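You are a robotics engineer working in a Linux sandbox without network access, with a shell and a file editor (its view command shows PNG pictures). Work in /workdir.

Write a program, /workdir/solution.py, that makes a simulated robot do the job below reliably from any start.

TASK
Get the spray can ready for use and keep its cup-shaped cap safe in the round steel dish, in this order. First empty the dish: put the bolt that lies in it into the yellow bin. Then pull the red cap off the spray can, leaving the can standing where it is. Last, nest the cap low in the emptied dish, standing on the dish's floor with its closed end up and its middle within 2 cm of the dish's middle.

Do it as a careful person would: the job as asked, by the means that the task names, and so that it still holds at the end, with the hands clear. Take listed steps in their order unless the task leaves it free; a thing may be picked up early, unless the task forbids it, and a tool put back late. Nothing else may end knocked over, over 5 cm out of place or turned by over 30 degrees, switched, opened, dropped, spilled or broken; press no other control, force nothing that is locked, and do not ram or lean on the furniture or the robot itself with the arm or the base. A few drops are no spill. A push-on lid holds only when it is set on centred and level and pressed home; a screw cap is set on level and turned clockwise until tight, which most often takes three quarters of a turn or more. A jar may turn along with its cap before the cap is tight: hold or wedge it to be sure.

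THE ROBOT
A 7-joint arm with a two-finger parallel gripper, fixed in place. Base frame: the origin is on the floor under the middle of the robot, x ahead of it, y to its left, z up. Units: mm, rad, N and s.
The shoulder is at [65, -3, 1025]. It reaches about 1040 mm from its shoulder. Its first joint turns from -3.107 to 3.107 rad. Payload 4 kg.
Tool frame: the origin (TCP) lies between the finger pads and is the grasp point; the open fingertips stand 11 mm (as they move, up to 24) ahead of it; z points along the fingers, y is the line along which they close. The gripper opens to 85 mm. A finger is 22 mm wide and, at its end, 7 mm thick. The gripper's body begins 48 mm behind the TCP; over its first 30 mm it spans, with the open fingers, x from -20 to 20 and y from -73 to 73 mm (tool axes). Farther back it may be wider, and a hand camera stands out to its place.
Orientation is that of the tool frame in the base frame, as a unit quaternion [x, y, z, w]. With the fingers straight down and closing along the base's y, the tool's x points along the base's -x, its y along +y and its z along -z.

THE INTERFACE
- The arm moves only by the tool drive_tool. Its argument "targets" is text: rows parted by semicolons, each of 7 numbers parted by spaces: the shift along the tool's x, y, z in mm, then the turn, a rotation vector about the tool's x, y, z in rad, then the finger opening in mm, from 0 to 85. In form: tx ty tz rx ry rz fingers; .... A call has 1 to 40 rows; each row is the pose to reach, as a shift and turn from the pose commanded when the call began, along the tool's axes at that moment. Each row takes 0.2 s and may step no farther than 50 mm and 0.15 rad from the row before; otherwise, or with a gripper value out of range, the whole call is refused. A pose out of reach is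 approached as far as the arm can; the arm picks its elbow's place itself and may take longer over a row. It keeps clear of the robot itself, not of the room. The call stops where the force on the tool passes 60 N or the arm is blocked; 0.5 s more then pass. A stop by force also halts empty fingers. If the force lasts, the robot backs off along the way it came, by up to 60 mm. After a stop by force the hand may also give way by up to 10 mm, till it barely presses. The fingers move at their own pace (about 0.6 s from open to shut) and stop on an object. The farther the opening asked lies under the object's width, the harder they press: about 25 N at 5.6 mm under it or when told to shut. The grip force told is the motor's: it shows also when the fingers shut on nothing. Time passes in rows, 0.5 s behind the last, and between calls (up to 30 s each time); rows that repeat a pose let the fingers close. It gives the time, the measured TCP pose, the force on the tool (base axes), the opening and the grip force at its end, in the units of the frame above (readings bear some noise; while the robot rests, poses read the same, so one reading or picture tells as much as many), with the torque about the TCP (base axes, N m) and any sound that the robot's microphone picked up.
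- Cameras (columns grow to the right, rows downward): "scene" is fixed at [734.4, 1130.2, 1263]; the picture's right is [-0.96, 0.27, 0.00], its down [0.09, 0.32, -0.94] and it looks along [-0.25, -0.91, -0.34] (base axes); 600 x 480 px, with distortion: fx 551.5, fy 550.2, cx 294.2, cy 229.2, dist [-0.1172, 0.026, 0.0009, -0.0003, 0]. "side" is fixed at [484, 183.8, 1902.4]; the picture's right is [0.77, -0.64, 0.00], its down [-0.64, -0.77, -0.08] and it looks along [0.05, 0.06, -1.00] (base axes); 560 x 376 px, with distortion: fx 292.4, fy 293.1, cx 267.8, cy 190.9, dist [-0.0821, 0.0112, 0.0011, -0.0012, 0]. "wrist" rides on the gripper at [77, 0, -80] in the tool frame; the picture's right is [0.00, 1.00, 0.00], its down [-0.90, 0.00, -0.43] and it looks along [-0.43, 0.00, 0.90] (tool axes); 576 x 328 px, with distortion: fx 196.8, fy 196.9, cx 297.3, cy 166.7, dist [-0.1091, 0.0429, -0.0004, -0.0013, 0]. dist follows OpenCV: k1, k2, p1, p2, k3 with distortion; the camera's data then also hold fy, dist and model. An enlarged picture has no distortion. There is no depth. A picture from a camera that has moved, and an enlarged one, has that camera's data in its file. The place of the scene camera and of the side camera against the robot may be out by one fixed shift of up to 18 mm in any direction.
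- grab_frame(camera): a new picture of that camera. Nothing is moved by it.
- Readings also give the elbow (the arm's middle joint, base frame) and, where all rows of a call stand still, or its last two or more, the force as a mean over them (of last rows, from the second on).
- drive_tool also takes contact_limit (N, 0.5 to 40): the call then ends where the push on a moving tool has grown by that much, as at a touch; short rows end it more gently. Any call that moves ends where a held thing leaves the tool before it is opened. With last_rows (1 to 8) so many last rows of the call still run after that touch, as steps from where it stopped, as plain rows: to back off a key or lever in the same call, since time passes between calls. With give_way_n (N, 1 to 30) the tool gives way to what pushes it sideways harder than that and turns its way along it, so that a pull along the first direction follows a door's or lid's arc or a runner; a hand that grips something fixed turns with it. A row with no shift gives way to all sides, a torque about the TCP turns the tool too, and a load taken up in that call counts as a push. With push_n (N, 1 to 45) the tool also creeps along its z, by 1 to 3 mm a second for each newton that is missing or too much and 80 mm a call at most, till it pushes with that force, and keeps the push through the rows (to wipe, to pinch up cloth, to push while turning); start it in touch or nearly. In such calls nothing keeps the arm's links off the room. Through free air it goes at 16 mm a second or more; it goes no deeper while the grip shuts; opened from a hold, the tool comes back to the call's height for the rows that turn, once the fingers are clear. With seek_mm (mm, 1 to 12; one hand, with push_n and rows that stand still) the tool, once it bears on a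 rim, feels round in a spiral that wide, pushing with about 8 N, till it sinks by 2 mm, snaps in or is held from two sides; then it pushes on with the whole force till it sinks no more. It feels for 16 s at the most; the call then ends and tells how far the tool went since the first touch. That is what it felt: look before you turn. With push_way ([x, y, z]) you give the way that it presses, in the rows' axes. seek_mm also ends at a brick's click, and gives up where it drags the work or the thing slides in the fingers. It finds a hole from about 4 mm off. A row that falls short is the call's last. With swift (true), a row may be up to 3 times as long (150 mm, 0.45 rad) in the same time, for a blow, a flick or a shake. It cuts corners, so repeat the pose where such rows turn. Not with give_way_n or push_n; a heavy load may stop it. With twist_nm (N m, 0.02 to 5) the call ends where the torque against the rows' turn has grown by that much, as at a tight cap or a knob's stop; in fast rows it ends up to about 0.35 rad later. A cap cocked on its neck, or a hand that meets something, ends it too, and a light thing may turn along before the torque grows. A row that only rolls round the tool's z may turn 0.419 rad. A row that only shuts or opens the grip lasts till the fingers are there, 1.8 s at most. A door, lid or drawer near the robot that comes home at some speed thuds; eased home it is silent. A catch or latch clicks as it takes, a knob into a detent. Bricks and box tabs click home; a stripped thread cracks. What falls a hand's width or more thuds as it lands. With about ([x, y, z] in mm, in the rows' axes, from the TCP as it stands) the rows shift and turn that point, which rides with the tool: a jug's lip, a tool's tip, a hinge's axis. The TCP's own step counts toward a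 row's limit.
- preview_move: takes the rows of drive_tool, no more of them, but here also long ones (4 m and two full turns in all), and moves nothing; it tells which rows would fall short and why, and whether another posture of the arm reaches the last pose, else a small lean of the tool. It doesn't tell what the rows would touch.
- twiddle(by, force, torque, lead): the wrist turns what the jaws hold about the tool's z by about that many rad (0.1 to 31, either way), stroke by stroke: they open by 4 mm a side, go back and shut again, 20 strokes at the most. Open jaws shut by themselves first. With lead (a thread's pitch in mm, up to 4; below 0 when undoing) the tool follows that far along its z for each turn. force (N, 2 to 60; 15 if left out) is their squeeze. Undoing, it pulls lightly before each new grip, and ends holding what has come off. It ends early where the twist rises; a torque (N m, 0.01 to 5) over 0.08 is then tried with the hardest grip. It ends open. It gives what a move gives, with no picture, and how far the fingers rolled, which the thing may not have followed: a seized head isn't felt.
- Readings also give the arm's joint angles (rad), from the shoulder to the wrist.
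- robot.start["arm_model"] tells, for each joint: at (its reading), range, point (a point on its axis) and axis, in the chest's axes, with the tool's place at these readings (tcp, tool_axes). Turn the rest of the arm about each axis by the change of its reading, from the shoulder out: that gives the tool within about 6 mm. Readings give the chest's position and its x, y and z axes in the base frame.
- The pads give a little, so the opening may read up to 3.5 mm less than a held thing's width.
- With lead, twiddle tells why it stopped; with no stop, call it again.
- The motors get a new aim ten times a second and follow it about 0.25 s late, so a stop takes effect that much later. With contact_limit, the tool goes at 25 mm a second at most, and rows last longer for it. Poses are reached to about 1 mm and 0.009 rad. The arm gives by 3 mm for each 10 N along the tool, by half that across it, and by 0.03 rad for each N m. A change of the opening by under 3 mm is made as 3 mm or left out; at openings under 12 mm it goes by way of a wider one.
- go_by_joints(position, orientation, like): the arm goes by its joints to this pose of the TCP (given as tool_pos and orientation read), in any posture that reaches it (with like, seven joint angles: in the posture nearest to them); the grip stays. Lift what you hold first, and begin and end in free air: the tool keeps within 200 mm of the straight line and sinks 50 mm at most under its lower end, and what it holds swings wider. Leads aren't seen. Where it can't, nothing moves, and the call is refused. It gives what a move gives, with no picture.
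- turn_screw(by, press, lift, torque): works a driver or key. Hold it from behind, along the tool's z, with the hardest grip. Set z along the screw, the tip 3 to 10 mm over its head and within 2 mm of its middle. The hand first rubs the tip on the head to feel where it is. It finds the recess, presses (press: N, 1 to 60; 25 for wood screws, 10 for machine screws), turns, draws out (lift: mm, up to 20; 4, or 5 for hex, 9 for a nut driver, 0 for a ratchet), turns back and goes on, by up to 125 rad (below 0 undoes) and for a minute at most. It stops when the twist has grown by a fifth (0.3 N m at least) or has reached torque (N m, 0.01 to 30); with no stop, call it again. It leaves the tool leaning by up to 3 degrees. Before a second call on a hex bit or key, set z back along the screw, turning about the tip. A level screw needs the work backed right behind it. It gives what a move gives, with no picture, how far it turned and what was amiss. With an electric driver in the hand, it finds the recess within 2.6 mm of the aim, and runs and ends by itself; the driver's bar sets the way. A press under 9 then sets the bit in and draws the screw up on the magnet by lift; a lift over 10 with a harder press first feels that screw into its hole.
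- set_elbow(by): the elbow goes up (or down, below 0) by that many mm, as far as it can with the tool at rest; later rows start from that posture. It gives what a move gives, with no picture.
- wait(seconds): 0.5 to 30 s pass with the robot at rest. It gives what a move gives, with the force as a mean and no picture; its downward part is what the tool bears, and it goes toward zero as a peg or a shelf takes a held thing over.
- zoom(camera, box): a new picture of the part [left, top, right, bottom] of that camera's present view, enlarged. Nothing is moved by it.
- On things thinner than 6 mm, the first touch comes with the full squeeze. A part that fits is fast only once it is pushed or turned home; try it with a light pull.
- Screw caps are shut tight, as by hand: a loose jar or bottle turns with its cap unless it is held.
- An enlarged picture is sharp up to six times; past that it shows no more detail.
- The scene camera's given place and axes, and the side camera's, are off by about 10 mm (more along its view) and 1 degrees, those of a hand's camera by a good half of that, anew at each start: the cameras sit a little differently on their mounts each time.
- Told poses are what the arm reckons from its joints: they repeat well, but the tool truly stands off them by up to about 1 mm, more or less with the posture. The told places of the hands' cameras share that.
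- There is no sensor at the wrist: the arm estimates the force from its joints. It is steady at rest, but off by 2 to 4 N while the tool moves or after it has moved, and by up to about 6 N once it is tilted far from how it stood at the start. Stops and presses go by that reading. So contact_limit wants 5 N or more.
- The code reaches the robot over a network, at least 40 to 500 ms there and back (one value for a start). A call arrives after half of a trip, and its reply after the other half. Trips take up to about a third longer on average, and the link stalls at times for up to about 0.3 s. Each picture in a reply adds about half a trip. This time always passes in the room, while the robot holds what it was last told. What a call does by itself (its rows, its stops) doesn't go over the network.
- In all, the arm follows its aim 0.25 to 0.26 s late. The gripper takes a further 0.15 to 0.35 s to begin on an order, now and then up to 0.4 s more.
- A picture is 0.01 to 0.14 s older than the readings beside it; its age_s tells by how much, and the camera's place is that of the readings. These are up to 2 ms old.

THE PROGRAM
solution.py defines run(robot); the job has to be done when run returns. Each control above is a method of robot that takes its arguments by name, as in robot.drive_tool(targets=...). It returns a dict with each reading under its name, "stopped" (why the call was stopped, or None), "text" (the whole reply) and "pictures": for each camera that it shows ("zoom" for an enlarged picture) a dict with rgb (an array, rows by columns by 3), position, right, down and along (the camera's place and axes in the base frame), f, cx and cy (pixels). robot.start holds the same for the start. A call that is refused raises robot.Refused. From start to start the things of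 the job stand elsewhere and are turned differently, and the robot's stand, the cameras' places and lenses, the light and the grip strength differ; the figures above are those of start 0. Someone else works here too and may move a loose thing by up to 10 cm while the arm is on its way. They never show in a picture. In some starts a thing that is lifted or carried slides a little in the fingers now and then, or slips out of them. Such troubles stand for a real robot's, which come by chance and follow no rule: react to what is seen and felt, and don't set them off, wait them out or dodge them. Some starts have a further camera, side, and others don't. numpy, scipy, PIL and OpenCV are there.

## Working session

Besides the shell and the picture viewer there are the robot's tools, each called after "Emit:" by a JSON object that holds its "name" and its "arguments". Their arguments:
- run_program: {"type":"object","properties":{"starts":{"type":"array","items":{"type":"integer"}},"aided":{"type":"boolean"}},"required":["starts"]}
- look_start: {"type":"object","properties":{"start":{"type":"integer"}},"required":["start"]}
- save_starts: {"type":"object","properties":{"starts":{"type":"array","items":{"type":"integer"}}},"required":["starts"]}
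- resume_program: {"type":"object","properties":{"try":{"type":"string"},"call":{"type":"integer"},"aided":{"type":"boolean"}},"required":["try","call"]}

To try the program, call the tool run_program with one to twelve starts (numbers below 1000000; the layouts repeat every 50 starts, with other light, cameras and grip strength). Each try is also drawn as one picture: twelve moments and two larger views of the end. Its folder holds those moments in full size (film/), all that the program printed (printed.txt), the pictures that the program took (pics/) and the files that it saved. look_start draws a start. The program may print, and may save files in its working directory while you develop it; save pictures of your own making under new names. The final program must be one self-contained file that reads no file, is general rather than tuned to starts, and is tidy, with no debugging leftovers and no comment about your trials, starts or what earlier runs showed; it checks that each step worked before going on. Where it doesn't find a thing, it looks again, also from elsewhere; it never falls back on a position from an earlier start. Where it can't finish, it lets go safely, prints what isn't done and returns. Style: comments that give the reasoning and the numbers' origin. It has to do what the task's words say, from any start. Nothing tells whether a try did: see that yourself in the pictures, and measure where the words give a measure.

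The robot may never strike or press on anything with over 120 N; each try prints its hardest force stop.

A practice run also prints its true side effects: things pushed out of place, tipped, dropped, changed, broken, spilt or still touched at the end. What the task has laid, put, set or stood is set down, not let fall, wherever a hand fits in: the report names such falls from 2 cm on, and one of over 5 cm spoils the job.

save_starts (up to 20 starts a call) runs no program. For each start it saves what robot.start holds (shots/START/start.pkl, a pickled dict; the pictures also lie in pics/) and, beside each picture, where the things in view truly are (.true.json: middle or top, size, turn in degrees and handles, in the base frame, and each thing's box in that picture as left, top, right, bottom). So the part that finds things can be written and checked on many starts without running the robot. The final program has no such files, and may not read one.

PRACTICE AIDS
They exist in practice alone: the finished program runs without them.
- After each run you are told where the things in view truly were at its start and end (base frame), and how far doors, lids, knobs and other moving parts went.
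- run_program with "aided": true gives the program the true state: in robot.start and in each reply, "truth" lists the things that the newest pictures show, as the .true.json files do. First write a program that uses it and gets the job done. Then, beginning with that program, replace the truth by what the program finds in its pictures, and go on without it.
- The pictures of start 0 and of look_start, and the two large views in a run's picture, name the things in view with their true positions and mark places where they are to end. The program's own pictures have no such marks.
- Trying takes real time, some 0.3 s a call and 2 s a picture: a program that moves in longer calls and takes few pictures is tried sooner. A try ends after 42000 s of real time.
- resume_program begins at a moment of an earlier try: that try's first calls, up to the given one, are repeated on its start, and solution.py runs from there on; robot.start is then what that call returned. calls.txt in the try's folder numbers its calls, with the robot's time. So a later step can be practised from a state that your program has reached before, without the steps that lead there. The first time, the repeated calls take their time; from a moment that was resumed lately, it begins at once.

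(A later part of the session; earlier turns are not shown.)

```bash
cd /workdir && cat src/b_view.py && cat src/z_debug.py
```

```text
# ---------------------------------------------------------------- seeing

Lying = namedtuple("Lying", "place azimuth")     # a long thing's middle and the way its axis points
Fallen = namedtuple("Fallen", "place axis")      # the loose cap's middle and the way its closed end faces


class View:
    """An enlarged (so undistorted) picture of the hand camera, with the mount's error taken out."""

    def __init__(self, picture, p, R, opening, mount, cast):
        self.rgb = picture["rgb"] / cast.astype(np.float32)
        self.p, self.R, self.opening = p, R, opening
        self.eye = np.array(picture["position"]) + R @ mount[:3]
        self.axes = turn(R @ mount[3:]) @ np.column_stack([picture[k] for k in ("right", "down", "along")])
        self.f, self.centre = picture["f"], np.array([picture["cx"], picture["cy"]])

    def pixels(self, points):
        d = (np.asarray(points) - self.eye) @ self.axes
        return self.f * d[..., :2] / np.maximum(d[..., 2:], 1.0) + self.centre

    def points(self, pixels, z):
        """Where the rays through the pixels meet the level z."""
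        rays = ((np.asarray(pixels, float) - self.centre) / self.f) @ self.axes[:, :2].T + self.axes[:, 2]
        return self.eye + rays * (z - self.eye[2]) / np.minimum(rays[..., 2:], -0.05)

    def mm_per_pixel(self, point):
        return (point - self.eye) @ self.axes[:, 2] / self.f

    def mask(self, corners):
        """The pixels covered by the convex body with these corners."""
        hull = cv2.convexHull(np.clip(self.pixels(corners), -9999, 9999).astype(np.int32))
        return cv2.fillConvexPoly(np.zeros(self.rgb.shape[:2], np.uint8), hull, 1) > 0

    def hand_mask(self):
        """The pixels covered by the fingers, their links and the palm, with a margin."""
        inner, tip = self.opening / 2 - 1.5, fingertip(self.opening) + 1.5
        parts = [[(12, side * y, z) for y in (inner, inner + 16) for z in (tip, tip - 45)] for side in (1, -1)]
        parts.append([(20, side * y, z) for side in (1, -1) for y, z in ((inner + 32, tip - 42), (80, -60), (80, -95))])
        return np.any([self.mask(self.p + np.vstack([part, np.multiply(part, [-1, 1, 1])]) @ self.R.T)
                       for part in parts], axis=0)


def sample(image, pixels):
    return ndimage.map_coordinates(image, [pixels[..., 1], pixels[..., 0]], order=1, mode="nearest")


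def circle(radius, z=0.0, count=48):
    angles = np.linspace(0, 2 * np.pi, count, endpoint=False)
    return np.column_stack([radius * np.cos(angles), radius * np.sin(angles), np.full(count, z)])


# Edges of a wide open finger, from its pad's face: start, end, the way to the lighter side, samples.
PAD_EDGES = (((11, 1.4, -25), (11, 1.4, 6), (0, 1, 0), 12),             # light carrier and dark pad
             ((11, 6.5, -25), (11, 6.5, -8), (0, -1, 0), 8),            # light carrier and dark link
             ((7.3, 2.4, -26.4), (7.3, 5.5, -26.4), (1, 0, 0), 6),      # the carrier's rear end
             ((-11, 0, -12), (-11, 0, 7), (-1, 0, 0), 9),               # the pad's far edge, before the floor
             ((-6.7, 0, 11.3), (6.7, 0, 11.3), (0, 0, 1), 9))           # the pad's tip


def find_mount(view):
    """The camera's shift and turn on its mount (tool axes) that lay PAD_EDGES on both fingers."""
    points = np.vstack([np.linspace(a, b, n) for a, b, _, n in PAD_EDGES]) + [0, view.opening / 2, 0]
    lighter = np.vstack([np.tile(way, (n, 1)) for _, _, way, n in PAD_EDGES])
    points, lighter = (np.vstack([v, v * [1, -1, 1]]) for v in (points, lighter))
    scale = view.mm_per_pixel(view.p)

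    def contrast(image, shifts, rotation, width):
        def pixels(q):
            return view.pixels(view.eye + (view.p - view.eye + (q - shifts[:, None]) @ view.R.T) @ turn(view.R @ rotation))

        on = pixels(points)
        aside = pixels(points + 0.1 * lighter) - on
        aside *= width / scale / np.linalg.norm(aside, axis=-1, keepdims=True)
        return np.tanh(2 * (sample(image, on + aside) - sample(image, on - aside))).mean(axis=1)

    def blurred(width):
        return cv2.GaussianBlur(np.log(view.rgb.mean(axis=2) + 15), (0, 0), max(0.6, 0.7 * width / scale))

    shifts = np.mgrid[-18:19:1.5, -15:16:1.5, -27:28:1.5].reshape(3, -1).T
    x = np.append(shifts[np.argmax(contrast(blurred(1.2), shifts, np.zeros(3), 1.2))], np.zeros(3))
    for width in (1.0, 0.5):            # the turn is counted in 0.01 rad, about its usual size
        image = blurred(width)
        fit = optimize.minimize(lambda x: 1e-3 * x[3:] @ x[3:] - contrast(image, x[None, :3], x[3:] / 100, width)[0],
                                x, options={"eps": 0.01, "maxiter": 60})
        x = fit.x
    return x / [1, 1, 1, 100, 100, 100] if fit.fun < -0.5 else None     # a true fit has a contrast near 0.7




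# ---- development only
import pickle as _pk, sys as _sys, traceback as _tb
np.set_printoptions(precision=1,suppress=True,linewidth=220)
TRUTH={}; _L=[]; _O=[]; AXIS=[UP]
def log(*x): _O.append(' '.join(str(v) for v in x))
def note(*x): log('   NOTE',*[round(float(v),2) if isinstance(v,(float,np.floating)) else v for v in x])
def _where():
    f=_sys._getframe(2); s=[]
    while f and f.f_code.co_name not in('run','_run0'):
        n=f.f_code.co_name
        if n not in('follow','move','go','<listcomp>','g','_look'): s.append(n)
        f=f.f_back
    return s
class _Spy:
    def __init__(s,r): s.r=r; s.start=r.start; s.Refused=r.Refused; s.n=0; s.tr(r.start)
    def tr(s,rep):
        for t in rep.get('truth',[]) or []:
            o=TRUTH.get(t['name']); k='centre' if 'centre' in t else 'top'
            if o and np.linalg.norm(np.array(o[k][:2])-t[k][:2])>20 and t['name'] in('parts bin','parts dish','penetrating oil can'): log('   MOVED',t['name'],o[k],t[k],o.get('yaw'),t.get('yaw'))
            TRUTH[t['name']]=t
    def __getattr__(s,name):
        def g(**kw):
            w=_where()
            try: rep=getattr(s.r,name)(**kw)
            except s.r.Refused as e: log('REFUSED',name,w,e); raise
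            s.n+=1; s.tr(rep)
            if name=='zoom':
                J=_J[0]; log(s.n,'zoom','/'.join(w[1:3]))
                _L.append(dict(n=s.n,tag='/'.join(w[1:4]),pic={k:v for k,v in rep['pictures']['zoom'].items() if k!='rgb'},p=J.arm.p,R=J.arm.R,opening=J.arm.opening,mount=J.mount.copy(),cast=J.cast.copy(),truth=dict(TRUTH),box=kw['box'],cam=kw['camera'],axis=AXIS[0].copy(),known=dict(dish=J.dish,can=J.can,bin=J.bin and tuple(J.bin))))
            else:
                tt=lambda n:'%s/%s'%([int(v) for v in TRUTH[n]['centre']],TRUTH[n]['tilt']) if n in TRUTH else ''
                log(s.n,'%.0fs'%rep['time_s'],'/'.join(w[:2]),np.array(rep['tool_pos']),'F',np.array(rep.get('mean force',rep['contact_force'])),'o',rep['opening'],rep['grasp_force'],'j',np.array(rep['joint angles']),
                    *(('b',tt('bolt')) if 'empty_dish' in w else ('l',tt('lid'),'c',tt('penetrating oil can'))),*[l for l in rep['text'].split('\n') if l.startswith('heard')],('STOP '+rep['stopped'][:60]) if rep['stopped'] else '')
            return rep
        return g
_J=[]; _i0=Job.__init__
def _i1(s,r): _J.append(s); _i0(s,r)
Job.__init__=_i1
_run0=run
def run(robot):
    try: _run0(_Spy(robot))
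    except Exception: log(_tb.format_exc()); print('CRASH',_tb.format_exc()[-400:])
    finally:
        open('out.txt','w').write('\n'.join(_O)+'\n'); _pk.dump(_L,open('log.pkl','wb'))
```

```bash
cd /workdir && cat src/c_see.py
```

```text
# Coloured things are found by their outline: the hull of the thing's shape is laid on it.

def find_cast(view):
    """The camera's colour cast, from the nearly grey parts of the picture: ledge and floor."""
    tints = (view.rgb / np.maximum(view.rgb.mean(axis=2, keepdims=True), 1)).reshape(-1, 3)
    return np.median(tints[np.ptp(tints, axis=1) < 0.4], axis=0)


def colours(view):
    """Hue (0 for red, 0.47 for the orange mat, 0.75 for the bin), strength and depth of the warm colours."""
    r, g, b = cv2.GaussianBlur(view.rgb, (0, 0), 1.0).transpose(2, 0, 1)
    depth = r - np.minimum(g, b)
    return (g - b) / np.maximum(r - b, 1), depth / (r + 15), depth


def yellow_blobs(view):
    hue, strength, _ = colours(view)
    return blobs(view, (hue > 0.65) & (hue < 1.1) & (strength > 0.31), 1500)


def red_blobs(view):
    """All that is red, and then only the deeper red: the dish mirrors the cap in a dull one."""
    hue, strength, depth = colours(view)
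    red = (hue > -0.5) & (hue < 0.18) & (strength > 0.27)
    if red.any():
        for share in (0, 0.35, 0.5, 0.65):
            yield from blobs(view, red & (depth > share * np.percentile(depth[red], 95)), 200)


def hull_distance(pixels, corners):
    """Distance of the pixels from the convex hull of the corners, below zero inside."""
    hull = corners[cv2.convexHull(corners.astype(np.float32), returnPoints=False)[:, 0]]
    edges = np.roll(hull, -1, axis=0) - hull
    normals = edges[:, ::-1] * [1, -1] / np.maximum(np.linalg.norm(edges, axis=1, keepdims=True), 1e-9)
    return np.max(pixels @ normals.T - np.sum(hull * normals, axis=1), axis=1)


def blobs(view, mask, least):
    """The hull of each patch of the mask, largest first, with the free part of its outline.

    Where a patch meets the picture's border or the black hand, or is hollowed, its
    outline is that of whatever covers it and tells nothing of its own shape.
    """
    mask = cv2.morphologyEx(mask.astype(np.uint8), cv2.MORPH_OPEN, np.ones((3, 3), np.uint8))
    covered = cv2.dilate((view.hand_mask() & (mask == 0)).astype(np.uint8), np.ones((5, 5), np.uint8))
    covered[:3] = covered[-3:] = covered[:, :3] = covered[:, -3:] = 1
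    contours = cv2.findContours(mask, cv2.RETR_LIST, cv2.CHAIN_APPROX_NONE)[0]
    for contour in sorted(contours, key=lambda c: cv2.contourArea(c, oriented=True))[:6]:
        points = contour[:, 0]
        if -cv2.contourArea(contour, oriented=True) >= least:       # a hole's area has the other sign
            outline = points[(covered[points[:, 1], points[:, 0]] == 0) & (hull_distance(points, points) > -2)]
            if len(outline) > 20:
                yield cv2.convexHull(contour), outline[::len(outline) // 120 + 1].astype(float)


def fit_outline(view, hull, outline, shape, guesses):
    """Best (x, y, azimuth) of a shape, the mean misfit in mm, and how well the two overlap."""
    def corners(x):
        return shape @ turn(UP * x[2]).T + at(x, 0)

    best = min((optimize.least_squares(lambda x: hull_distance(outline, view.pixels(corners(x))), guess,
                                       loss="soft_l1", x_scale=[1, 1, 0.02], max_nfev=30)
                for guess in guesses), key=lambda fit: fit.cost)
    model, seen = view.mask(corners(best.x)), cv2.fillConvexPoly(np.zeros(view.rgb.shape[:2], np.uint8), hull, 1) > 0
    misfit = np.mean(np.abs(best.fun)) * view.mm_per_pixel(corners(best.x).mean(axis=0))
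    return best.x, misfit, np.sum(seen & model) / np.sum(seen | model)


# The bin's corners; it is drawn in by 5 mm toward its foot.
BIN_SHAPE = np.array([(a * (BIN_HALF_LENGTH - inset), b * (BIN_HALF_WIDTH - inset), z)
                      for a in (1, -1) for b in (1, -1) for inset, z in ((6, LEDGE), (1, BIN_RIM))])

# The cap's red face about its middle, closed end up; the edge of that end is rounded.
CAP_SHAPE = np.vstack([circle(radius, CAP_HEIGHT / 2 - depth)
                       for radius, depth in ((27.7, 0), (31.4, 3), (31.9, 7), (31.6, CAP_HEIGHT + 1))])


def find_bin(view):
    for hull, outline in yellow_blobs(view):
        middle = view.points(hull[:, 0].mean(axis=0), LEDGE + 70)
        guesses = [at(middle, azimuth) for azimuth in np.arange(8) * np.pi / 8]
        x, misfit, overlap = fit_outline(view, hull, outline, BIN_SHAPE, guesses)
        note("bin", x, misfit, overlap)
        if misfit < 4 and overlap > 0.8:
            return Lying(at(x, LEDGE), x[2])
    return None


def bin_is_at(view, known):
    """Whether the yellow outline still lies where the known place puts it."""
    corners = view.pixels(BIN_SHAPE @ turn(UP * known.azimuth).T + at(known.place, 0))
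    for _, outline in yellow_blobs(view):
        misfit = np.percentile(np.abs(hull_distance(outline, corners)), 75) * view.mm_per_pixel(at(known.place, BIN_RIM))
        note("bin_is_at", misfit)
        return misfit < 5
    return False


def find_capped_can(view, near, span):
    """The cap's top on the can. The limits let a cap pass that sits loose and askew."""
    for hull, outline in red_blobs(view):
        middle = view.points(hull[:, 0].mean(axis=0), CAN_TOP - 15)
        if apart(middle, near) < span + 30:
            x, misfit, overlap = fit_outline(view, hull, outline, CAP_SHAPE + UP * (SEAM + CAP_HEIGHT / 2), [at(middle, 0)])
            note("capped", x, misfit, overlap)
            if misfit < 2.5 and overlap > 0.72 and apart(x, near) < span:
                return at(x, CAN_TOP)
    return None


def find_fallen_cap(view, near, span, floor_at):
    """The cap off the can, standing or on its side. Its outline does not tell which end is which."""
    on_side = CAP_SHAPE @ turn([0, np.pi / 2, 0]).T
    for hull, outline in red_blobs(view):
        middle = view.points(hull[:, 0].mean(axis=0), DISH_FLOOR + 25)
        if apart(middle, near) > span:
            continue
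        floor, fits = floor_at(middle), []
        for shape, z, azimuths in ((CAP_SHAPE, floor + CAP_HEIGHT / 2, [0]), (on_side, floor + CAP_RADIUS, np.arange(4) * np.pi / 4)):
            x, misfit, overlap = fit_outline(view, hull, outline, shape + UP * z, [at(middle, a) for a in azimuths])
            note("fallen", x, misfit, overlap)
            fits.append((misfit, overlap, Fallen(at(x, z), UP if shape is CAP_SHAPE else heading(x[2]))))
        misfit, overlap, cap = min(fits, key=lambda fit: fit[0])
        if misfit < 2.5 and overlap > 0.82:
            return cap
    return None


def is_hollow(view, middle, axis):
    """Whether the cap's end that faces along the axis is the open one, which is dark within."""
    across = np.linalg.svd(axis[None])[2][1:]
    rings = view.pixels([middle + axis * CAP_HEIGHT / 2 + circle(radius)[:, :2] @ across for radius in range(2, 35)])
    light = sample(view.rgb[..., 0], rings)
    inner, rim = light[:23], (light * (sample(colours(view)[1], rings) > 0.3))[26:].max(axis=0)
    note("hollow", axis, np.median(inner) / np.median(rim), np.percentile(inner, 10) / np.percentile(inner, 90))
    if axis[2]:                         # from above, a closed end is as light as its rim, a hollow half as light
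        return np.median(inner) < 0.7 * np.median(rim)
    return np.percentile(inner, 10) < 0.5 * np.percentile(inner, 90)        # from aside, its roof shades it


# Steel things have no colour of their own. They are found by their edges, in the
# picture laid flat on their level.

def flat_grid(middle, half, step):
    """A square of places round the middle, as complex numbers x + iy."""
    ticks = np.arange(-round(half / step), round(half / step) + 1) * step
    return middle[0] + ticks[None, :] + 1j * (middle[1] + ticks[:, None])


def edge_field(view, grid, z, hidden):
    """Edges on the level z: the size is 0 to 1, the phase twice the direction across the edge.

    Doubling the direction makes light-to-dark and dark-to-light alike, which reflections call for.
    Also returns where the level can be seen at all.
    """
    pixels = view.pixels(np.stack([grid.real, grid.imag, np.full(grid.shape, z)], axis=-1)).astype(np.float32)
    step = abs(grid[0, 1] - grid[0, 0])
    blur = max(0.8, 0.6 * step * view.f / (view.eye[2] - z))
    image = cv2.GaussianBlur(np.log(view.rgb[..., 1:].mean(axis=2) + 25), (0, 0), blur)
    image[hidden] = np.nan
    down, along = np.gradient(cv2.remap(image, pixels[..., 0], pixels[..., 1], cv2.INTER_LINEAR, borderValue=np.nan))
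    seen = np.isfinite(along + down)
    gradient = np.where(seen, along + 1j * down, 0)
    grain = 3 * np.percentile(np.abs(gradient[seen]), 30) if seen.any() else 0
    return gradient ** 2 / (np.abs(gradient) ** 2 + grain ** 2 + 0.035 ** 2), seen


def peak(grid, score, near, span):
    score = np.where(np.abs(grid - complex(near[0], near[1])) <= span, score, -np.inf)
    best = np.unravel_index(np.argmax(score), score.shape)
    return np.array([grid[best].real, grid[best].imag]), score[best]


def find_rings(view, near, span, rings, step):
    """Middle of level circles (radius, z) round one axis, and the share of them that shows as edges."""
    widest = max(radius for radius, _ in rings) + 2 * step
    grid, offsets = flat_grid(near, span + widest, step), flat_grid((0, 0), widest, step)
    hidden, score = view.hand_mask(), 0
    for radius, z in rings:
        band = np.exp(-((np.abs(offsets) - radius) / step) ** 2)
        field, ring = edge_field(view, grid, z, hidden)[0], band / band.sum() * np.exp(2j * np.angle(offsets))
        for part in (np.real, np.imag):
            score = score + cv2.filter2D(part(field).astype(np.float32), -1, part(ring).astype(np.float32))
    return peak(grid, score / len(rings), near, span)


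def find_dish(view, near, span, least):
    """By the inner and outer edge of its rolled rim and the edge of its floor."""
    place, score = find_rings(view, near, span, ((71, DISH_RIM), (DISH_RADIUS, DISH_RIM), (DISH_FLOOR_RADIUS, DISH_FLOOR)), 1.5)
    note("dish", place, score)
    return at(place, DISH_RIM) if score > least else None


def find_bare_can(view, near, span):
    """By the valve's cup, the nozzle on it and the edge of the can's shoulder."""
    place, score = find_rings(view, near, span, ((14.5, LEDGE + 146), (8, LEDGE + 156), (31.5, LEDGE + 124)), 1.0)
    note("bare", place, score)
    return at(place, NOZZLE_TOP) if score > 0.27 else None


def bolt_features(view, near, span, floor, dish, azimuths):
    step = 0.8
    grid = flat_grid(near, span + 45, step)
    wall = view.mask(at(dish, 0) + np.vstack([circle(77, DISH_RIM), circle(66, LEDGE)])) & ~(
        view.mask(at(dish, 0) + circle(60, DISH_FLOOR)) & view.mask(at(dish, 0) + circle(68, DISH_RIM)))
    field, seen = edge_field(view, grid, floor + 7, view.hand_mask() | wall)
    layers = np.dstack([np.abs(field) + 0.25 * ~seen, field.real, field.imag]).astype(np.float32)
    centre = len(grid) // 2
    for azimuth in azimuths:
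        M = cv2.getRotationMatrix2D((centre, centre), np.degrees(azimuth), 1)
        busy, re, im = np.moveaxis(cv2.warpAffine(layers, M, grid.shape), -1, 0)
        cross = re * np.cos(2 * azimuth) + im * np.sin(2 * azimuth)
        along = busy - cross

        def zone(layer, x, y, length, width):
            mean = cv2.blur(layer, (int(length / step) | 1, int(width / step) | 1))
            return np.roll(mean, (-round(y / step), -round(x / step)), axis=(0, 1))

        S = [zone(along, x, 0, 16, 11) for x in (-12, 4, 20)]
        F = dict(Smin=np.min(S, 0), Smean=np.mean(S, 0), Hmin=np.minimum(*(zone(busy, -25, y, 9, 4) for y in (-8, 8))),
                 Hx=zone(cross, -25, 0, 12, 17), E1=zone(along, 38, 0, 10, 18), E2=zone(along, -40, 0, 10, 20),
                 HS=np.maximum(*(zone(busy, -25, y, 10, 6) for y in (-15, 15))),
                 Lmin=np.minimum(*(zone(busy, 8, y, 44, 5) for y in (-11, 11))), Tx=zone(cross, 29, 0, 5, 8))
        yield azimuth, complex(*near[:2]) + (grid - complex(*near[:2])) * np.exp(1j * azimuth), F


def find_bolt(view, near, span, floor, dish):
    score, place, azimuth = max(((s, p, a) for a, grid, F in bolt_features(view, near, span, floor, dish, np.arange(48) * np.pi / 24)
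                                 for p, s in [peak(grid, sum(W[k] * F[k] for k in W), near, span)]), key=lambda found: found[0])
    note("bolt", place, azimuth, score)
    return Lying(at(place, floor), azimuth) if score > W0 else None


W=dict(Smin=.6,Smean=.6,Hmin=.9,Hx=.55,E1=-.35,E2=-.25,HS=-.3); W0=1.4
```

```bash
cd /workdir && sed -n 1,290p src/d_job.py
```

```text
# ---------------------------------------------------------------- the job

class Job:
    """The three steps, and what is known of where the things stand."""

    def __init__(self, robot):
        self.robot, self.arm = robot, Arm(robot)
        self.lens = robot.start["pictures"]["wrist"]
        self.camera = self.arm.R.T @ (np.array(self.lens["position"]) - self.arm.p)
        self.camera_axes = self.arm.R.T @ np.column_stack([self.lens[k] for k in ("right", "down", "along")])
        self.mount, self.cast = np.zeros(6), np.ones(3)
        self.dish = self.bin = self.can = None      # the can is known by its top, with or without the cap
        self.bolt_in_bin = self.cap_is_off = self.cap_nested = False

    # -- looking

    def look(self, point=None, radius=0.0):
        """A picture of all that the hand camera sees, or of the ball round a point."""
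        arm, lens = self.arm, self.lens
        size = np.array(lens["rgb"].shape[1::-1], float)
        middle, half = size / 2, size / 2
        if point is not None:
            d = (arm.R.T @ (point - arm.p) - self.camera - self.mount[:3]) @ self.camera_axes
            u = d[:2] / max(d[2], 30.0)
            u = u * (1 + lens["dist"][0] * min(u @ u, 1.0))
            half = np.full(2, np.clip(lens["f"] * radius / max(d[2], 30.0), 28, size[1] / 2))
            middle = np.clip(lens["f"] * u + [lens["cx"], lens["cy"]], half, size - half)
        reply = self.robot.zoom(camera="wrist", box=[int(v) for v in (*(middle - half), *(middle + half))])
        arm.listen(reply)
        return View(reply["pictures"]["zoom"], arm.p, arm.R, arm.opening, self.mount, self.cast)

    def stand_over(self, place, distance, azimuth=None, slant=0.0):
        """Swing the hand to where it sees that place on the ledge from above, clear of the fingers."""
        R = hand(bearing(place) if azimuth is None else azimuth, 0.3 + slant)
        sight = np.array([-np.sin(0.2), 0.0, np.cos(0.2)])      # in the picture's upper half
        p = at(place, LEDGE) - R @ (sight * distance + self.camera)
        self.rise()
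        self.arm.swing(in_reach(at(p, max(p[2], HIGH)), R), R)

    def places_to_search(self, first, ends, spacing):
        """That place, then places on and behind the ledge between the two ends, nearest first."""
        ys = np.arange(min(ends), max(ends) + spacing, spacing)
        places = [at((self.dish[0] + x, y), LEDGE) for x in (-50, spacing - 50) for y in ys]
        return [at(first, LEDGE)] + sorted(places, key=lambda place: apart(place, first))

    def survey(self):
        """Find dish, bin and can along the ledge, looking from one place after the other."""
        dish = box = can = None
        for y in (250, -50, 500, 100, 350, -200, 650):
            middle = np.array([540.0, y])           # the ledge runs across before the robot
            self.stand_over(middle, 480, 0.0)
            view = self.look()
            if not self.mount.any():
                mount = find_mount(view)
                if mount is None:
                    continue
                self.mount, self.cast = mount, find_cast(view)
                view = self.look()
            box = box or find_bin(view)
            if dish is None:
                dish = find_dish(view, middle, 300, 0.31)
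            if can is None:
                can = self.can if self.cap_is_off else find_capped_can(view, middle, 600)
            if box and dish is not None and can is not None:
                self.dish, self.bin, self.can = dish, box, can
                return
        raise Failed("dish, bin and can were not all found")

    def locate_bin(self):
        """Measure the bin from straight above: a view from aside may cut off a part of it."""
        for distance, azimuth in ((400, None), (480, 0.0)):
            self.stand_over(self.bin.place, distance, azimuth)
            seen = find_bin(self.look())
            if seen:
                self.bin = seen
                return
        raise Failed("the bin was not found again")

    def locate_dish(self):
        """Measure the dish from above, and return the picture."""
        for distance, azimuth in ((370, None), (480, 0.0)):
            self.stand_over(self.dish, distance, azimuth)
            view = self.look(self.dish, 0.35 * distance)
            seen = find_dish(view, self.dish, 120, 0.31)
            if seen is not None:
                self.dish = seen
                return view
        raise Failed("the dish was not found again")

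    def locate_can(self):
        """Look at the can from above. True if it bears its cap, False if it stands bare."""
        for distance, azimuth in ((430, None), (480, 0.0)):
            self.stand_over(self.can, distance, azimuth)
            view = self.look(self.can, 0.3 * distance)
            for find in (find_capped_can, find_bare_can):
                seen = find(view, self.can, 120)
                if seen is not None:
                    self.can = seen
                    return find is find_capped_can
        raise Failed("the can was not found standing")

    # -- planning

    def over_bin(self, points):
        """Horizontal distance of points from the bin's outline, below zero inside it."""
        d = np.asarray(points)[..., :2] - self.bin.place[:2]
        along, across = heading(self.bin.azimuth)[:2], heading(self.bin.azimuth + np.pi / 2)[:2]
        a, b = np.abs(d @ along) - BIN_HALF_LENGTH, np.abs(d @ across) - BIN_HALF_WIDTH
        return np.hypot(np.maximum(a, 0), np.maximum(b, 0)) + np.minimum(np.maximum(a, b), 0)

    def floor_at(self, place):
        if apart(place, self.dish) < DISH_RADIUS:
            return DISH_FLOOR
        return BIN_FLOOR if self.over_bin(place) < 0 else LEDGE

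    def clearance(self, p, R, opening, load=0.0):
        """Room between the hand, with a load of that radius, and the bin and the can."""
        centres, radii = hand_balls(p, R, opening)
        centres, radii = np.vstack([centres, p + 0.2 * load * UP]), np.append(radii, load)
        from_can = np.linalg.norm(centres[:, :2] - self.can[:2], axis=1) - CAP_RADIUS
        return min(np.min(np.hypot(np.maximum(aside, 0), np.maximum(centres[:, 2] - top, 0)) - radii)
                   for aside, top in ((self.over_bin(centres), BIN_RIM), (from_can, self.can[2])))

    def dish_clearance(self, p, R, opening):
        """Room between the hand and the dish's sloping wall."""
        centres, radii = hand_balls(p, R, opening)
        foot, wall = np.array([DISH_FLOOR_RADIUS, DISH_FLOOR]), np.array([10, DISH_RIM - DISH_FLOOR - 1])
        d = np.column_stack([np.linalg.norm(centres[:, :2] - self.dish[:2], axis=1), centres[:, 2]]) - foot
        return np.min(np.linalg.norm(d - np.clip(d @ wall / (wall @ wall), 0, 1)[:, None] * wall, axis=1) - radii)

    def merit(self, p, R, opening):
        """How well a low pose suits: zero where nothing stands in its way, else below."""
        return (30 * min(ease(p, R) - 0.05, ease(p + 60 * UP, R) - 0.05, 0)
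                + min(self.clearance(p, R, opening) - 15, 0) / 8 + min(self.dish_clearance(p, R, opening) - 3, 0) / 8)

    @staticmethod
    def way_merit(start, goal):
        """Likewise for the way between two poses, of which the one with least turning is best."""
        margin = min(ease(*between(start, goal, share)) for share in np.linspace(0.1, 0.9, 9))
        return 10 * min(margin + 0.1, 0) - 0.1 * np.linalg.norm(rotvec(start[1].T @ goal[1]))

    # -- moving

    def rise(self):
        p, R = self.arm.aim
        if p[2] < HIGH - 1:
            self.arm.go(in_reach(at(p, HIGH), R))

    def hover(self, p, R):
        """Bring the open hand to a pose above the things."""
        self.rise()
        self.arm.grip = 85.0
        self.arm.swing(in_reach(at(p, HIGH), R), R)
        self.arm.go(p)

    def carry(self, p, R, load):
        """Take the load to a pose, rising as high as bin and can ask and sinking once they are passed."""
        arm = self.arm
        count = int(max(apart(arm.aim[0], p) / 22, np.linalg.norm(rotvec(arm.aim[1].T @ R)) / 0.11, 1)) + 2
        way, z = [], p[2]
        for q, Q in (between(arm.aim, (p, R), share) for share in np.linspace(1, 0, count)):
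            while z < HIGH and self.clearance(at(q, z), Q, arm.opening, load) < 10:
                z += 5
            way.insert(0, (at(q, z), Q))
        arm.go(at(arm.aim[0], max(z, arm.aim[0][2])), step=25)
        arm.go(*way[-1], via=way[1:-1])

    def set_in_dish(self, R, height, load):
        """Set the held thing down in the dish's middle, with the TCP that high over its floor."""
        arm = self.arm
        self.carry(at(self.dish, DISH_RIM + 50), R, load)
        over = arm.touch_down(DISH_FLOOR + height)
        if over > 18:                   # the rim stands 28 over the floor
            arm.go(at(arm.p, DISH_RIM + 55))
            return False
        arm.move(arm.p + UP)
        arm.fingers(min(arm.opening + 16, 85))
        arm.go(arm.aim[0] + 60 * UP)
        return True

    def let_go(self):
        """Set a held thing down where it is, open the hand and take it up out of the way."""
        arm = self.arm
        try:
            if arm.holding:
                arm.touch_down(LEDGE + 25)
        except Dropped:
            pass
        arm.fingers(min(arm.opening + 16, 85))
        arm.move(in_reach(at(arm.p, max(arm.p[2], HIGH)), arm.R))
        arm.fingers(85)

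    # -- step 1: the bolt

    def empty_dish(self):
        self.locate_bin()
        around = self.dish
        for _ in range(12):
            bolt = self.search_bolt(around)
            if self.over_bin(bolt.place) < 0:
                self.bolt_in_bin = True
                return
            try:
                around = bolt.place
                if self.pick_bolt(bolt):
                    if self.arm.opening < BOLT_LENGTH / 2:
                        self.lay_bolt_in_bin()
                    else:               # held by its ends, the hand is too wide for the bin
                        R = self.dish_hand(self.arm.aim, self.arm.R, TIP)[1]
                        if not self.set_in_dish(R, finger_depth(R, BOLT_LENGTH), 30):
                            raise Failed("the bolt did not get down into the dish")
                    around = self.arm.p
            except Dropped:
                around = self.arm.p
        raise Failed("the bolt could not be brought into the bin")

    def search_bolt(self, around):
        """Look where the bolt should be, then in dish and bin, round the bin, and all along the ledge."""
        self.rise()
        self.arm.grip = 85.0
        round_bin = [self.bin.place + 170 * heading(self.bin.azimuth + a) for a in np.arange(4) * np.pi / 2]
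        first, *others = self.places_to_search(around, (self.bin.place[1] - 150, self.dish[1] + 150), 170)
        for place in (first, self.dish, self.bin.place, *round_bin, *others):
            if apart(place, self.dish) < 60:
                view, place = self.locate_dish(), self.dish
            else:
                self.stand_over(place, 370)
                view = self.look(at(place, LEDGE), 130)
            bolt = find_bolt(view, place, 130, self.floor_at(place), self.dish)
            if bolt:                    # only a close picture tells it for sure from cracks and reflections
                floor = self.floor_at(bolt.place)
                bolt = find_bolt(self.look(at(bolt.place, floor), 60), bolt.place, 20, floor, self.dish)
            if bolt:
                return bolt
        raise Failed("the bolt was not found")

    def bolt_grasp(self, bolt):
        """Tool pose and opening: upright across the shank, unless walls ask for a lean or for its ends."""
        def plan(quarter, opening, tilt, roll):
            R = hand(bolt.azimuth + quarter * np.pi / 2, tilt) @ turn([roll, 0, 0])
            lowest = R @ [-12 * tilt, 0, fingertip(opening) - 5]        # the part of the pads that grips
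            p = at(bolt.place - lowest, bolt.place[2] + finger_depth(R, opening))
            cost = ({34: 0, 22: 0.25, 76: 1.2}[opening] + abs(tilt) + 2 * abs(roll)
                    + 0.03 * abs(wrap(bolt.azimuth + quarter * np.pi / 2 - bearing(p))))
            return self.merit(p, R, opening) - cost, p, R, opening

        return max((plan(*hold, tilt, roll) for hold in ((0, 34), (2, 34), (0, 22), (2, 22), (1, 76), (3, 76))
                    for tilt in (0, 0.15, -0.15, 0.35, -0.35, 0.6, -0.6) for roll in (0, 0.18, -0.18)),
                   key=lambda option: option[0])[1:]

    def pick_bolt(self, bolt):
        """Look once more from close by, feel for the floor and grip. False if it has to be sought anew."""
        arm = self.arm
        p, R, opening = self.bolt_grasp(bolt)
        self.hover(in_reach(at(p, CAN_TOP + 15), R), R)
        seen = find_bolt(self.look(bolt.place, 70), bolt.place, 15, bolt.place[2], self.dish)
        if seen is None or abs(np.sin(seen.azimuth - bolt.azimuth)) > 0.3:
            return False
        p, R = p + seen.place - bolt.place, turn(UP * wrap(2 * (seen.azimuth - bolt.azimuth)) / 2) @ R
        arm.go(at(p, CAN_TOP), R, grip=opening, hold=2)
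        width = BOLT_SHANK if opening < BOLT_LENGTH else BOLT_LENGTH
        if arm.touch_down(p[2]) < 6:
            arm.move(arm.p + UP * (1.5 + finger_depth(R, width) - finger_depth(R, opening)))
            if arm.take(width):
                arm.go(arm.aim[0] + 30 * UP, step=15)
                return True
            arm.fingers(opening)
        arm.go(at(arm.p, CAN_TOP))
        return False

    def bin_pose(self, z):
        """Tool pose in the bin: the fingers close across it, and the camera has its length to itself."""
        def pose(flip, lean):
            azimuth = self.bin.azimuth + flip
            p = at(self.bin.place, z) - 20 * heading(azimuth)
            return p, turn(heading(bearing(p) - np.pi / 2) * lean) @ hand(azimuth)

        def merit(option):
            p, R = pose(*option)
            return (10 * min(ease(at(p, BIN_FLOOR + TIP), R), ease(at(p, BIN_RIM + 45), R), 0.05)
                    - 3 * option[1] - 0.1 * np.linalg.norm(rotvec(self.arm.R.T @ R)))

        return pose(*max(((f, a) for f in (0, np.pi) for a in (0, 0.04, 0.08, 0.12)), key=merit))

    def lay_bolt_in_bin(self):
        arm, above = self.arm, BIN_RIM + 45
        for _ in range(4):
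            self.carry(*self.bin_pose(above), 30)
            arm.go(*self.bin_pose(above))
            if bin_is_at(self.look(), self.bin):
```

```bash
cd /workdir && sed -n 290,560p src/d_job.py
```

```text
            if bin_is_at(self.look(), self.bin):
                arm.go(*self.bin_pose(BIN_RIM + 10))
                if arm.touch_down(BIN_FLOOR + TIP) < 25:        # a bolt held aslant touches first
                    arm.move(arm.p + UP)
                    arm.fingers(arm.opening + 12)
                    arm.go(at(arm.p, above))
                    return
                arm.go(at(arm.p, above))
            self.locate_bin()
        raise Failed("the hand did not get down into the bin")

    # -- step 2: the cap off the can

    def cap_hand(self):
        """Tool axes for the cap: 40 degrees of tilt, or more where the can stands far out."""
        def merit(option):
            R = hand(bearing(self.can) + option[0], option[1])
            margin = min(ease(at(self.can, z) - back * R[:, 2], R) for z, back in ((SEAM + 15, 0), (SEAM + 75, 0), (SEAM + 35, 70)))
            return 10 * min(margin, 0.08) - 0.2 * abs(option[0] + 0.01) - abs(option[1] - 0.7)

        swing, tilt = max(((s, t) for s in np.arange(-1.5, 1.51, 0.1) for t in np.arange(0.7, 1.1, 0.04)), key=merit)
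        return hand(bearing(self.can) + swing, tilt)

    def sight_cap(self, span):
        """Measure the cap on the can from close by. False if it is not within that span."""
        seen = find_capped_can(self.look(at(self.can, CAN_TOP - 10), 55), self.can, span)
        if seen is not None:
            self.can = seen
        return seen is not None

    def approach_cap(self):
        """Bring the open fingers just over the cap, looking on the way. Returns the tool axes."""
        arm = self.arm
        for _ in range(4):
            R = self.cap_hand()
            self.rise()
            arm.grip = 85.0
            arm.swing(in_reach(at(self.can, SEAM + 45) - 115 * R[:, 2], R), R)
            if self.sight_cap(20):
                arm.go(at(self.can, SEAM + 35) - 55 * R[:, 2])
                if self.sight_cap(12):
                    return R
            if not self.locate_can():
                break
        raise Failed("the cap was not found on the can")

    def cap_is_loose(self):
        """The cap pops as it comes off its seat, and snaps if it goes back on."""
        heard = " ".join(self.arm.sounds)
        return heard.rfind("pop") > heard.rfind("snap")

    def pry(self, R, way, grip):
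        """Pop the cap off its seat with one hand.

        A straight pull would lift the can, which weighs under 4 N. So the tilted pads take the cap
        with their lowest corners on the can's shoulder just under the seam, and press down on the
        can. Rolling the hand then shears the pads: one keeps the can down, the other lifts the cap.
        """
        arm = self.arm
        side = R[:, 1]
        ahead = np.cross(UP, side)
        frame = np.column_stack([ahead, side, UP])
        sin, cos = R[2, 0], -R[2, 2]
        back, below = 4.0, 4.5
        corner = max((back * sin - fingertip(2 * CAP_RADIUS)) / cos, (-11 - back * cos) / sin)

        def seat():
            return at(self.can, SEAM - below - corner) - back * ahead

        def pose(u):
            return origin + frame @ u[:3], turn(side * u[3] + ahead * u[4]) @ R

        def measured():
            r = rotvec(arm.R @ R.T)
            return np.array([*((arm.p - origin) @ frame), r @ side, r @ ahead])

        def shift(change, rows, hold=0):
            nonlocal u
            if arm.follow([pose(u + change * min(1, k / rows)) for k in range(1, rows + hold + 1)]):
                arm.follow([pose(u + change)] * 3)
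            u = u + change

        def press_and_roll(roll, rows=3, hold=0):
            e, missing = measured() - rest, press - (arm.force[2] - unloaded)
            shift(np.array([-0.6 * e[0], -0.7 * e[1] - way * roll * 20, -missing / 1.7, -0.6 * e[3], way * roll]), rows, hold)

        if arm.move(seat(), R, contact_limit=8) or not self.sight_cap(6):
            return
        origin = seat()
        arm.move(origin, hold=1)
        arm.move(grip=grip, hold=4)
        u, rest, unloaded = np.zeros(5), measured(), arm.force[2]
        press = 0.45 * arm.reply["grasp_force"]
        for _ in range(3):
            if press - (arm.force[2] - unloaded) < 1.5:
                break
            press_and_roll(0, 1, 2)
        for _ in range(6):
            press_and_roll(0.03)
            if self.cap_is_loose():
                for _ in range(3):
                    press_and_roll(0.025)
                break
        e = measured()
        if self.cap_is_loose():
            shift(np.array([0, 0, e[2], 0, e[4]]) - u, 3, 1)
            arm.move(grip=arm.opening + 5, hold=3)
            arm.move(origin, R, hold=1)
        else:
            shift(np.array([0, 0, e[2] - 2, 0, 0]) - u, 4, 1)
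        arm.move(grip=85, hold=2)

    def lift_cap(self, R):
        """Take the loose cap by its wall and lift it clear. False if the can would come along."""
        arm = self.arm
        self.sight_cap(25)
        grasp = at(self.can, SEAM + CAP_HOLD) - 3 * np.cross(UP, R[:, 1])
        arm.move(grasp, R, hold=1)
        if arm.take(2 * CAP_RADIUS):
            unloaded = arm.force[2]
            arm.move(grasp + 12 * UP, hold=3)
            if self.cap_is_loose() and arm.force[2] - unloaded > -3:
                self.cap_is_off, self.can = True, at(self.can, NOZZLE_TOP)
                arm.go(grasp + (NOZZLE_TOP - SEAM + 15) * UP, step=12)
                return True
            arm.move(grasp, step=5)
        arm.fingers(85)
        return False

    def uncap(self):
        """Ends with the cap in the hand, over the can."""
        for attempt in range(6):
            R = self.approach_cap()
            if not self.cap_is_loose():
                self.pry(R, (-1) ** attempt, 62 if attempt < 2 else 0)
            if self.cap_is_loose() and self.lift_cap(R):
                return
            self.arm.go(at(self.can, SEAM + 30) - 80 * R[:, 2], R)
        raise Failed("the cap did not come off")

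    # -- step 3: the cap into the dish

    def dish_hand(self, start, R, height):
        """The tool axes R, turned about the vertical to suit the dish and the way there; with their merit."""
        def plan(angle):
            low = at(self.dish, DISH_FLOOR + height), turn(UP * angle) @ R
            return self.merit(*low, 82) + self.way_merit(start, (low[0] + 50 * UP, low[1])), low[1]

        return max(map(plan, np.arange(-12, 12) * np.pi / 12), key=lambda option: option[0])

    def nest_cap(self):
        """Carry the cap from the can to the dish, making sure on arrival that the dish is still there."""
        arm = self.arm
        for _ in range(3):
            R = self.dish_hand(arm.aim, arm.aim[1], CAP_HOLD)[1]
            for back in (0, 90):        # the cap hides the dish if that has been moved toward the hand
                self.carry(at(self.dish, DISH_RIM + 50) - back * np.cross(UP, R[:, 1]), R, 45)
                seen = find_dish(self.look(), self.dish, 120, 0.17 if back == 0 else 0.25)
                if seen is not None:
                    self.dish = seen
                    if self.set_in_dish(R, CAP_HOLD, 45):
                        return
                    break
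        raise Failed("the cap did not get down into the dish")

    def search_cap(self, around):
        """Find the cap that is off the can, and which way its closed end faces."""
        for place in self.places_to_search(around, (self.dish[1] - 250, self.can[1] + 200), 250):
            self.stand_over(place, 450)
            cap = find_fallen_cap(self.look(), place, 260, self.floor_at)
            if cap:
                self.stand_over(cap.place, 370)
                view = self.look(cap.place, 70)
                cap = find_fallen_cap(view, cap.place, 40, self.floor_at)
            if cap:
                axis = cap.axis
                if axis[2] == 0:        # on its side: look aslant at the end that faces the robot
                    axis = -axis * np.sign(axis @ heading(bearing(cap.place)))
                    self.stand_over(cap.place, 450, np.arctan2(-axis[1], -axis[0]), 0.5)
                    view = self.look(cap.place, 60)
                return Fallen(cap.place, -axis if is_hollow(view, cap.place, axis) else axis)
        raise Failed("the cap was not found")

    def cap_grasps(self, cap):
        """Ways to take the loose cap, best first: merit, tool pose, and tool axes to set it down with.

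        Tipping the hand by a right angle about the pads turns the cap from its back onto its side,
        or from there upright. These tilts keep both the camera and the palm off the ledge.
        """
        tilts = [(t, t) for t in (0, 0.35, 0.7, 0.95)] + [(-0.65, np.pi / 2 - 0.65), (np.pi / 2 - 0.65, -0.65)]
        azimuths = np.arange(24) * np.pi / 12 if cap.axis[2] else np.arctan2(cap.axis[1], cap.axis[0]) + np.array([0, np.pi])
        options = []
        for azimuth, (first, last), higher in itertools.product(azimuths, tilts, (4, 13)):
            p, R, final = cap.place + higher * UP, hand(azimuth, first), hand(azimuth, last)
            upright = (final @ R.T @ cap.axis)[2]
            cost = 0.1 * abs(first) + 0.04 * higher + 0.03 * abs(wrap(azimuth - bearing(p)))
            options.append((self.merit(p, R, 82) + 1.5 * (upright - 1) - cost, p, R, final))
        return sorted(options, key=lambda option: -option[0])

    def fetch_cap(self, cap):
        """Bring a fallen or ill-placed cap to the dish's middle, and as near to upright as one grasp can."""
        arm, plans = self.arm, []
        for merit, p, R, final in self.cap_grasps(cap)[:6]:
            for angle in np.arange(-12, 12) * np.pi / 12:
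                Q = turn(UP * angle) @ final
                axis = np.round(Q @ R.T @ cap.axis, 6)
                laid = Fallen(at(self.dish, DISH_FLOOR + (CAP_HEIGHT / 2 if axis[2] else CAP_RADIUS)), axis)
                low = laid.place + Q @ R.T @ (p - cap.place)
                total = merit + self.merit(low, Q, 82) + self.way_merit((p + 50 * UP, R), (low + 50 * UP, Q))
                if not axis[2]:         # on its side, it should lie handy for the next grasp
                    total += 0.5 * self.cap_grasps(laid)[0][0]
                plans.append((total, p, R, Q, low[2] - DISH_FLOOR))
        _, p, R, Q, height = max(plans, key=lambda plan: plan[0])
        self.hover(in_reach(at(p, CAN_TOP + 30), R), R)
        arm.move(at(p, p[2] + 60), grip=82, contact_limit=10)
        if apart(arm.p, p) < 5:
            arm.move(p, contact_limit=6)
        if arm.p[2] < p[2] + 10 and arm.take(2 * CAP_RADIUS):
            if not self.set_in_dish(Q, height, 45):
                raise Failed("the cap did not get down into the dish")
        else:
            arm.fingers(85)

    def keep_cap(self):
        """Steps 2 and 3. After each go, the can and the cap are looked at, and what is amiss is put right."""
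        capped, around = not self.cap_is_off, self.dish
        for _ in range(14):
            try:
                if capped:
                    self.uncap()
                    self.nest_cap()
                    around = self.dish
                self.rise()
                self.arm.grip = 85.0
                capped = self.locate_can()
                self.cap_is_off = not capped
                if capped:
                    continue
                self.locate_dish()
                cap = self.search_cap(around)
                if cap.axis[2] > 0 and apart(cap.place, self.dish) < 13:       # 20 asked, less the measuring error
                    self.cap_nested = True
                    return
                self.fetch_cap(cap)
                around = self.arm.p
            except Dropped:
                capped, around = False, self.arm.p
        raise Failed("the cap could not be nested in the dish")


def run(robot):
    """After a surprise the robot lets go, looks at everything afresh and goes on, a few times at most."""
    job = Job(robot)
    for _ in range(4):
        try:
            job.survey()
            if not job.bolt_in_bin:
                job.empty_dish()
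            job.keep_cap()
            print("Done: the bolt lies in the bin, the can stands open, and the cap is nested in the dish.")
            return
        except (Failed, robot.Refused) as trouble:
            print("Trouble:", trouble)
            job.let_go()
    steps = (("the bolt is not in the bin", job.bolt_in_bin), ("the cap is not off the can", job.cap_is_off),
             ("the cap is not nested in the dish", job.cap_nested))
    print("Not done:", "; ".join(step for step, done in steps if not done))
```

```bash
cd /workdir && cat dev/data.py dev/t_bolt.py dev/fitw.py dev/x_drop.py dev/x_flip.py dev/lg.sh dev/f.sh dev/ev.sh; ls; ls runs 2>/dev/null | tail -5
```

```text
import sys,pickle,cv2,numpy as np,glob,os
sys.path.insert(0,'/workdir')
from mont import mont
np.set_printoptions(precision=2,suppress=True,linewidth=200)
DBG=[]
def load_src(see='see'):
    g={'note':lambda *a:DBG.append(a),'DBG':DBG}
    src=''.join(open(f'/workdir/src/{f}.py').read() for f in ('a_head','b_view','c_'+see,'d_job') if os.path.exists(f'/workdir/src/{f}.py'))
    exec(compile(src,'src','exec'),g); return g
def runs(*pre): return [d for p in pre for d in sorted(glob.glob(f'/workdir/runs/{p}*' if 'start' not in p else f'/workdir/runs/{p}'),key=lambda s:(s.split('_start')[0],int(s.split('_start')[1])))]
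PAD=pickle.load(open('/workdir/dev/padcal.pkl','rb'))
def entries(d,tag=None):
    L=pickle.load(open(d+'/log.pkl','rb')); out=[]
    F=sorted(glob.glob(d+'/pics/*_zoom.png'),key=lambda f:int(f.split('/')[-1].split('_')[0]))
    F=F[len(F)-len(L):]
    if 'cast' not in L[0]:
        c=cv2.imread(F[0])[...,::-1].reshape(-1,3).astype(float); c/=np.maximum(c.mean(1,keepdims=True),1); c=np.median(c[np.ptp(c,axis=1)<.4],axis=0)
        for l in L: l['cast']=c; l['mount']=PAD[int(d.split('start')[1])]
    for l,f in zip(L,F):
        if tag is not None and not any(t in l['tag'] for t in ([tag] if isinstance(tag,str) else tag)): continue
        l['file']=f; l['run']=d.split('/')[-1].replace('_start','_'); out.append(l)
    return out
def view(g,l,mount=None):
    pic=dict(l['pic']); pic['rgb']=cv2.imread(l['file'])[...,::-1]
    return g['View'](pic,l['p'],l['R'],l['opening'],l['mount'] if mount is None else mount,l['cast'])
def bgr(v): return np.ascontiguousarray(np.clip(v.rgb[...,::-1],0,255).astype(np.uint8))
def draw(im,px,col=(0,255,0),r=1):
    for u in np.reshape(px,(-1,2)):
        if np.all(np.abs(u)<5000): cv2.circle(im,(int(round(u[0])),int(round(u[1]))),r,col,-1) if r else im.__setitem__((int(np.clip(round(u[1]),0,im.shape[0]-1)),int(np.clip(round(u[0]),0,im.shape[1]-1))),col)
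    return im
import sys,time; sys.path.insert(0,'/workdir/dev')
from data import *
g=load_src(); REF=pickle.load(open('/workdir/dev/refcal.pkl','rb'))
W=dict(Smin=1,Omin=.5,Hmin=.5,Hx=.5,Tx=.3,Lmin=-.5,Lmax=-.3,E1=-.5,E2=-.3)
if os.path.exists('/workdir/dev/W.pkl'): W=pickle.load(open('/workdir/dev/W.pkl','rb'))
def test(a):
    d,l=a; cv2.setNumThreads(1)
    v=view(g,l,REF[int(d.split('start')[1])]); T=l['truth']['bolt']; c=np.array(T['centre']); ya=np.radians(T['yaw'])
    z=c[2]-8 if c[2]<812 else 783
    mid=v.points(np.array([288,150.]),z); span=min(130,.8*288*(v.eye[2]-z)/v.f); pos=[];neg=[];flip=[]
    for az,grid,F in g['bolt_features'](v,mid,span,z,l['truth']['parts dish']['top'],np.arange(48)*np.pi/24):
        s=sum(W[k]*F[k] for k in W); dd=np.abs(grid-complex(*c[:2])); ins=np.abs(grid-complex(*mid[:2]))<span; da=abs(g['wrap'](az-ya))
        for out,m in ((pos,(dd<5)&ins&(da<.13)),(neg,(dd>28)&ins),(flip,(dd<=28)&ins&((dd>9)|(da>.3)))):
            if m.any():
                i=np.argmax(np.where(m,s,-9)); out.append((s.flat[i],{k:float(F[k].flat[i]) for k in F},grid.flat[i],az))
    k=lambda x:-x[0]
    return l['run'],l['tag'][:2],l['n'],sorted(pos,key=k)[:1] if c[2]<812 else [],sorted(neg,key=k)[:5],sorted(flip,key=k)[:3]
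if __name__=='__main__':
    from multiprocessing import Pool
    J=[(d,l) for d in runs(*sys.argv[1:]) for l in entries(d,('search_bolt','pick_bolt','lay_bolt')) if l['box'][2]-l['box'][0]<570 and l['p'][2]>880]
    R=Pool(2).map(test,J); pickle.dump(R,open('/workdir/dev/boltres.pkl','wb'))
    for t in ('se','pi','la'):
        P=[r for r in R if r[1]==t and r[3]]
        print(t,len(P),'pos',np.percentile([r[3][0][0] for r in P],[0,10,50]),'neg',np.percentile([r[4][0][0] for r in R if r[1]==t],[50,90,100]),'flips',sum(r[5][0][0]>r[3][0][0] for r in P))
import pickle,numpy as np,os,sys
from scipy.optimize import minimize
R=pickle.load(open('/workdir/dev/boltres.pkl','rb'))
f='/workdir/dev/boltall.pkl'; A=pickle.load(open(f,'rb')) if os.path.exists(f) else []
A+=R; pickle.dump(A,open(f,'wb'))
K=sys.argv[1].split(',') if len(sys.argv)>1 else list(R[0][4][0][1])
X=lambda L:np.array([[e[1][k] for k in K] for e in L]).reshape(-1,len(K))
P=X([e for r in A for e in r[3]]); N=X([e for r in A for e in r[4]]); D=np.vstack([X(r[3])-X(r[5]) for r in A if r[3]])
def loss(w):
    return np.mean(np.logaddexp(0,-(P@w[:-1]+w[-1])))+np.mean(np.logaddexp(0,N@w[:-1]+w[-1]))+.5*np.mean(np.logaddexp(0,-D@w[:-1]))+2e-4*w[:-1]@w[:-1]
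w=minimize(loss,np.zeros(len(K)+1)).x; s=10
W={k:round(float(v)/s,2) for k,v in zip(K,w)}; print(W,'thr',-w[-1]/s); pickle.dump(W,open('/workdir/dev/W.pkl','wb'))
print('posmean',dict(zip(K,np.round(P.mean(0),2).tolist())))
_fo=Arm.follow; _LEFT=dict(bolt=NB,cap=NC); _RNG=[None]
def _follow(s,poses,grip=None,**o):
    w=_where(); k='bolt' if 'empty_dish' in w else 'cap'
    if _RNG[0] is None: _RNG[0]=np.random.default_rng(SEED+int(s.p.sum()*10))
    if s.holding and 'carry' in w and len(poses)>5 and _LEFT[k]>0:
        _LEFT[k]-=1; n=int(_RNG[0].integers(0,int(len(poses)*.75))); p0,R0=s.aim
        rows=[" ".join("%.4f"%v for v in (*(R0.T@(p-p0)),*rotvec(R0.T@R),s.grip if i<n else s.opening+8)) for i,(p,R) in enumerate(poses[:n+5])]
        s._read(s.robot.drive_tool(targets=";".join(rows))); s.aim=s.p,s.R; log('   DROP',k,n,len(poses))
        _fo(s,[s.aim]*4); return 'left the tool'
    return _fo(s,poses,grip,**o)
Arm.follow=_follow
_kc=Job.keep_cap
def kc(self):
    _kc(self); Job.keep_cap=_kc
    for _ in range(4):
        cap=self.search_cap(self.dish)
        if cap.axis[2]<0: break
        self.fetch_cap(Fallen(cap.place,-cap.axis)); self.rise(); self.arm.grip=85.
    _kc(self)
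Job.keep_cap=kc
#!/bin/bash
# lg.sh run from to
grep -v MOVED runs/$1/out.txt | awk -v a=$2 -v b=$3 '$1>=a && $1<=b' | sed -E 's/ j \[[^]]*\]//; s/ +/ /g; s/STOP stopped in row/S/; s/\[ /[/g' | cut -c1-${4:-165} | head -60
#!/bin/bash
# f.sh run fromCall nLines
awk -v a=$2 '$1==a{p=1} p' runs/$1/out.txt | grep -v " zoom " | grep -vE "(swing|rise)/" | sed -E 's/ F \[[^]]*\]//; s/ j \[[^]]*\]//; s/ +/ /g; s/STOP stopped in row/S/; s/\[ /[/g; s/ c \[[^]]*\]\/[0-9]+//; s/NOTE //' | cut -c1-${4:-130} | head -$3
#!/bin/bash
for d in runs/$1_start*; do grep -h -E "MOVED (parts|pene)|REFUSED|DROP|thud|snap|left the|Trace|Error" $d/out.txt | grep -v press_and_roll | sed -E 's/ j \[[^]]*\]//; s/ F \[[^]]*\]//; s/ +/ /g; s/STOP stopped in row/S/' | cut -c1-${2:-140} | head -8 | sed "s|^|${d#runs/*_start}: |"; done | head -60
dev
e1.py
e2.py
e3.py
e4.py
e5.py
e6.py
e6h.py
e7.py
e7h.py
lib0.py
mk
mont.py
pics
runs
shots
solution.py
src
src_v1
start0
summ.py
v
041_start11
042_start3
042_start5
042_start7
042_start9
```

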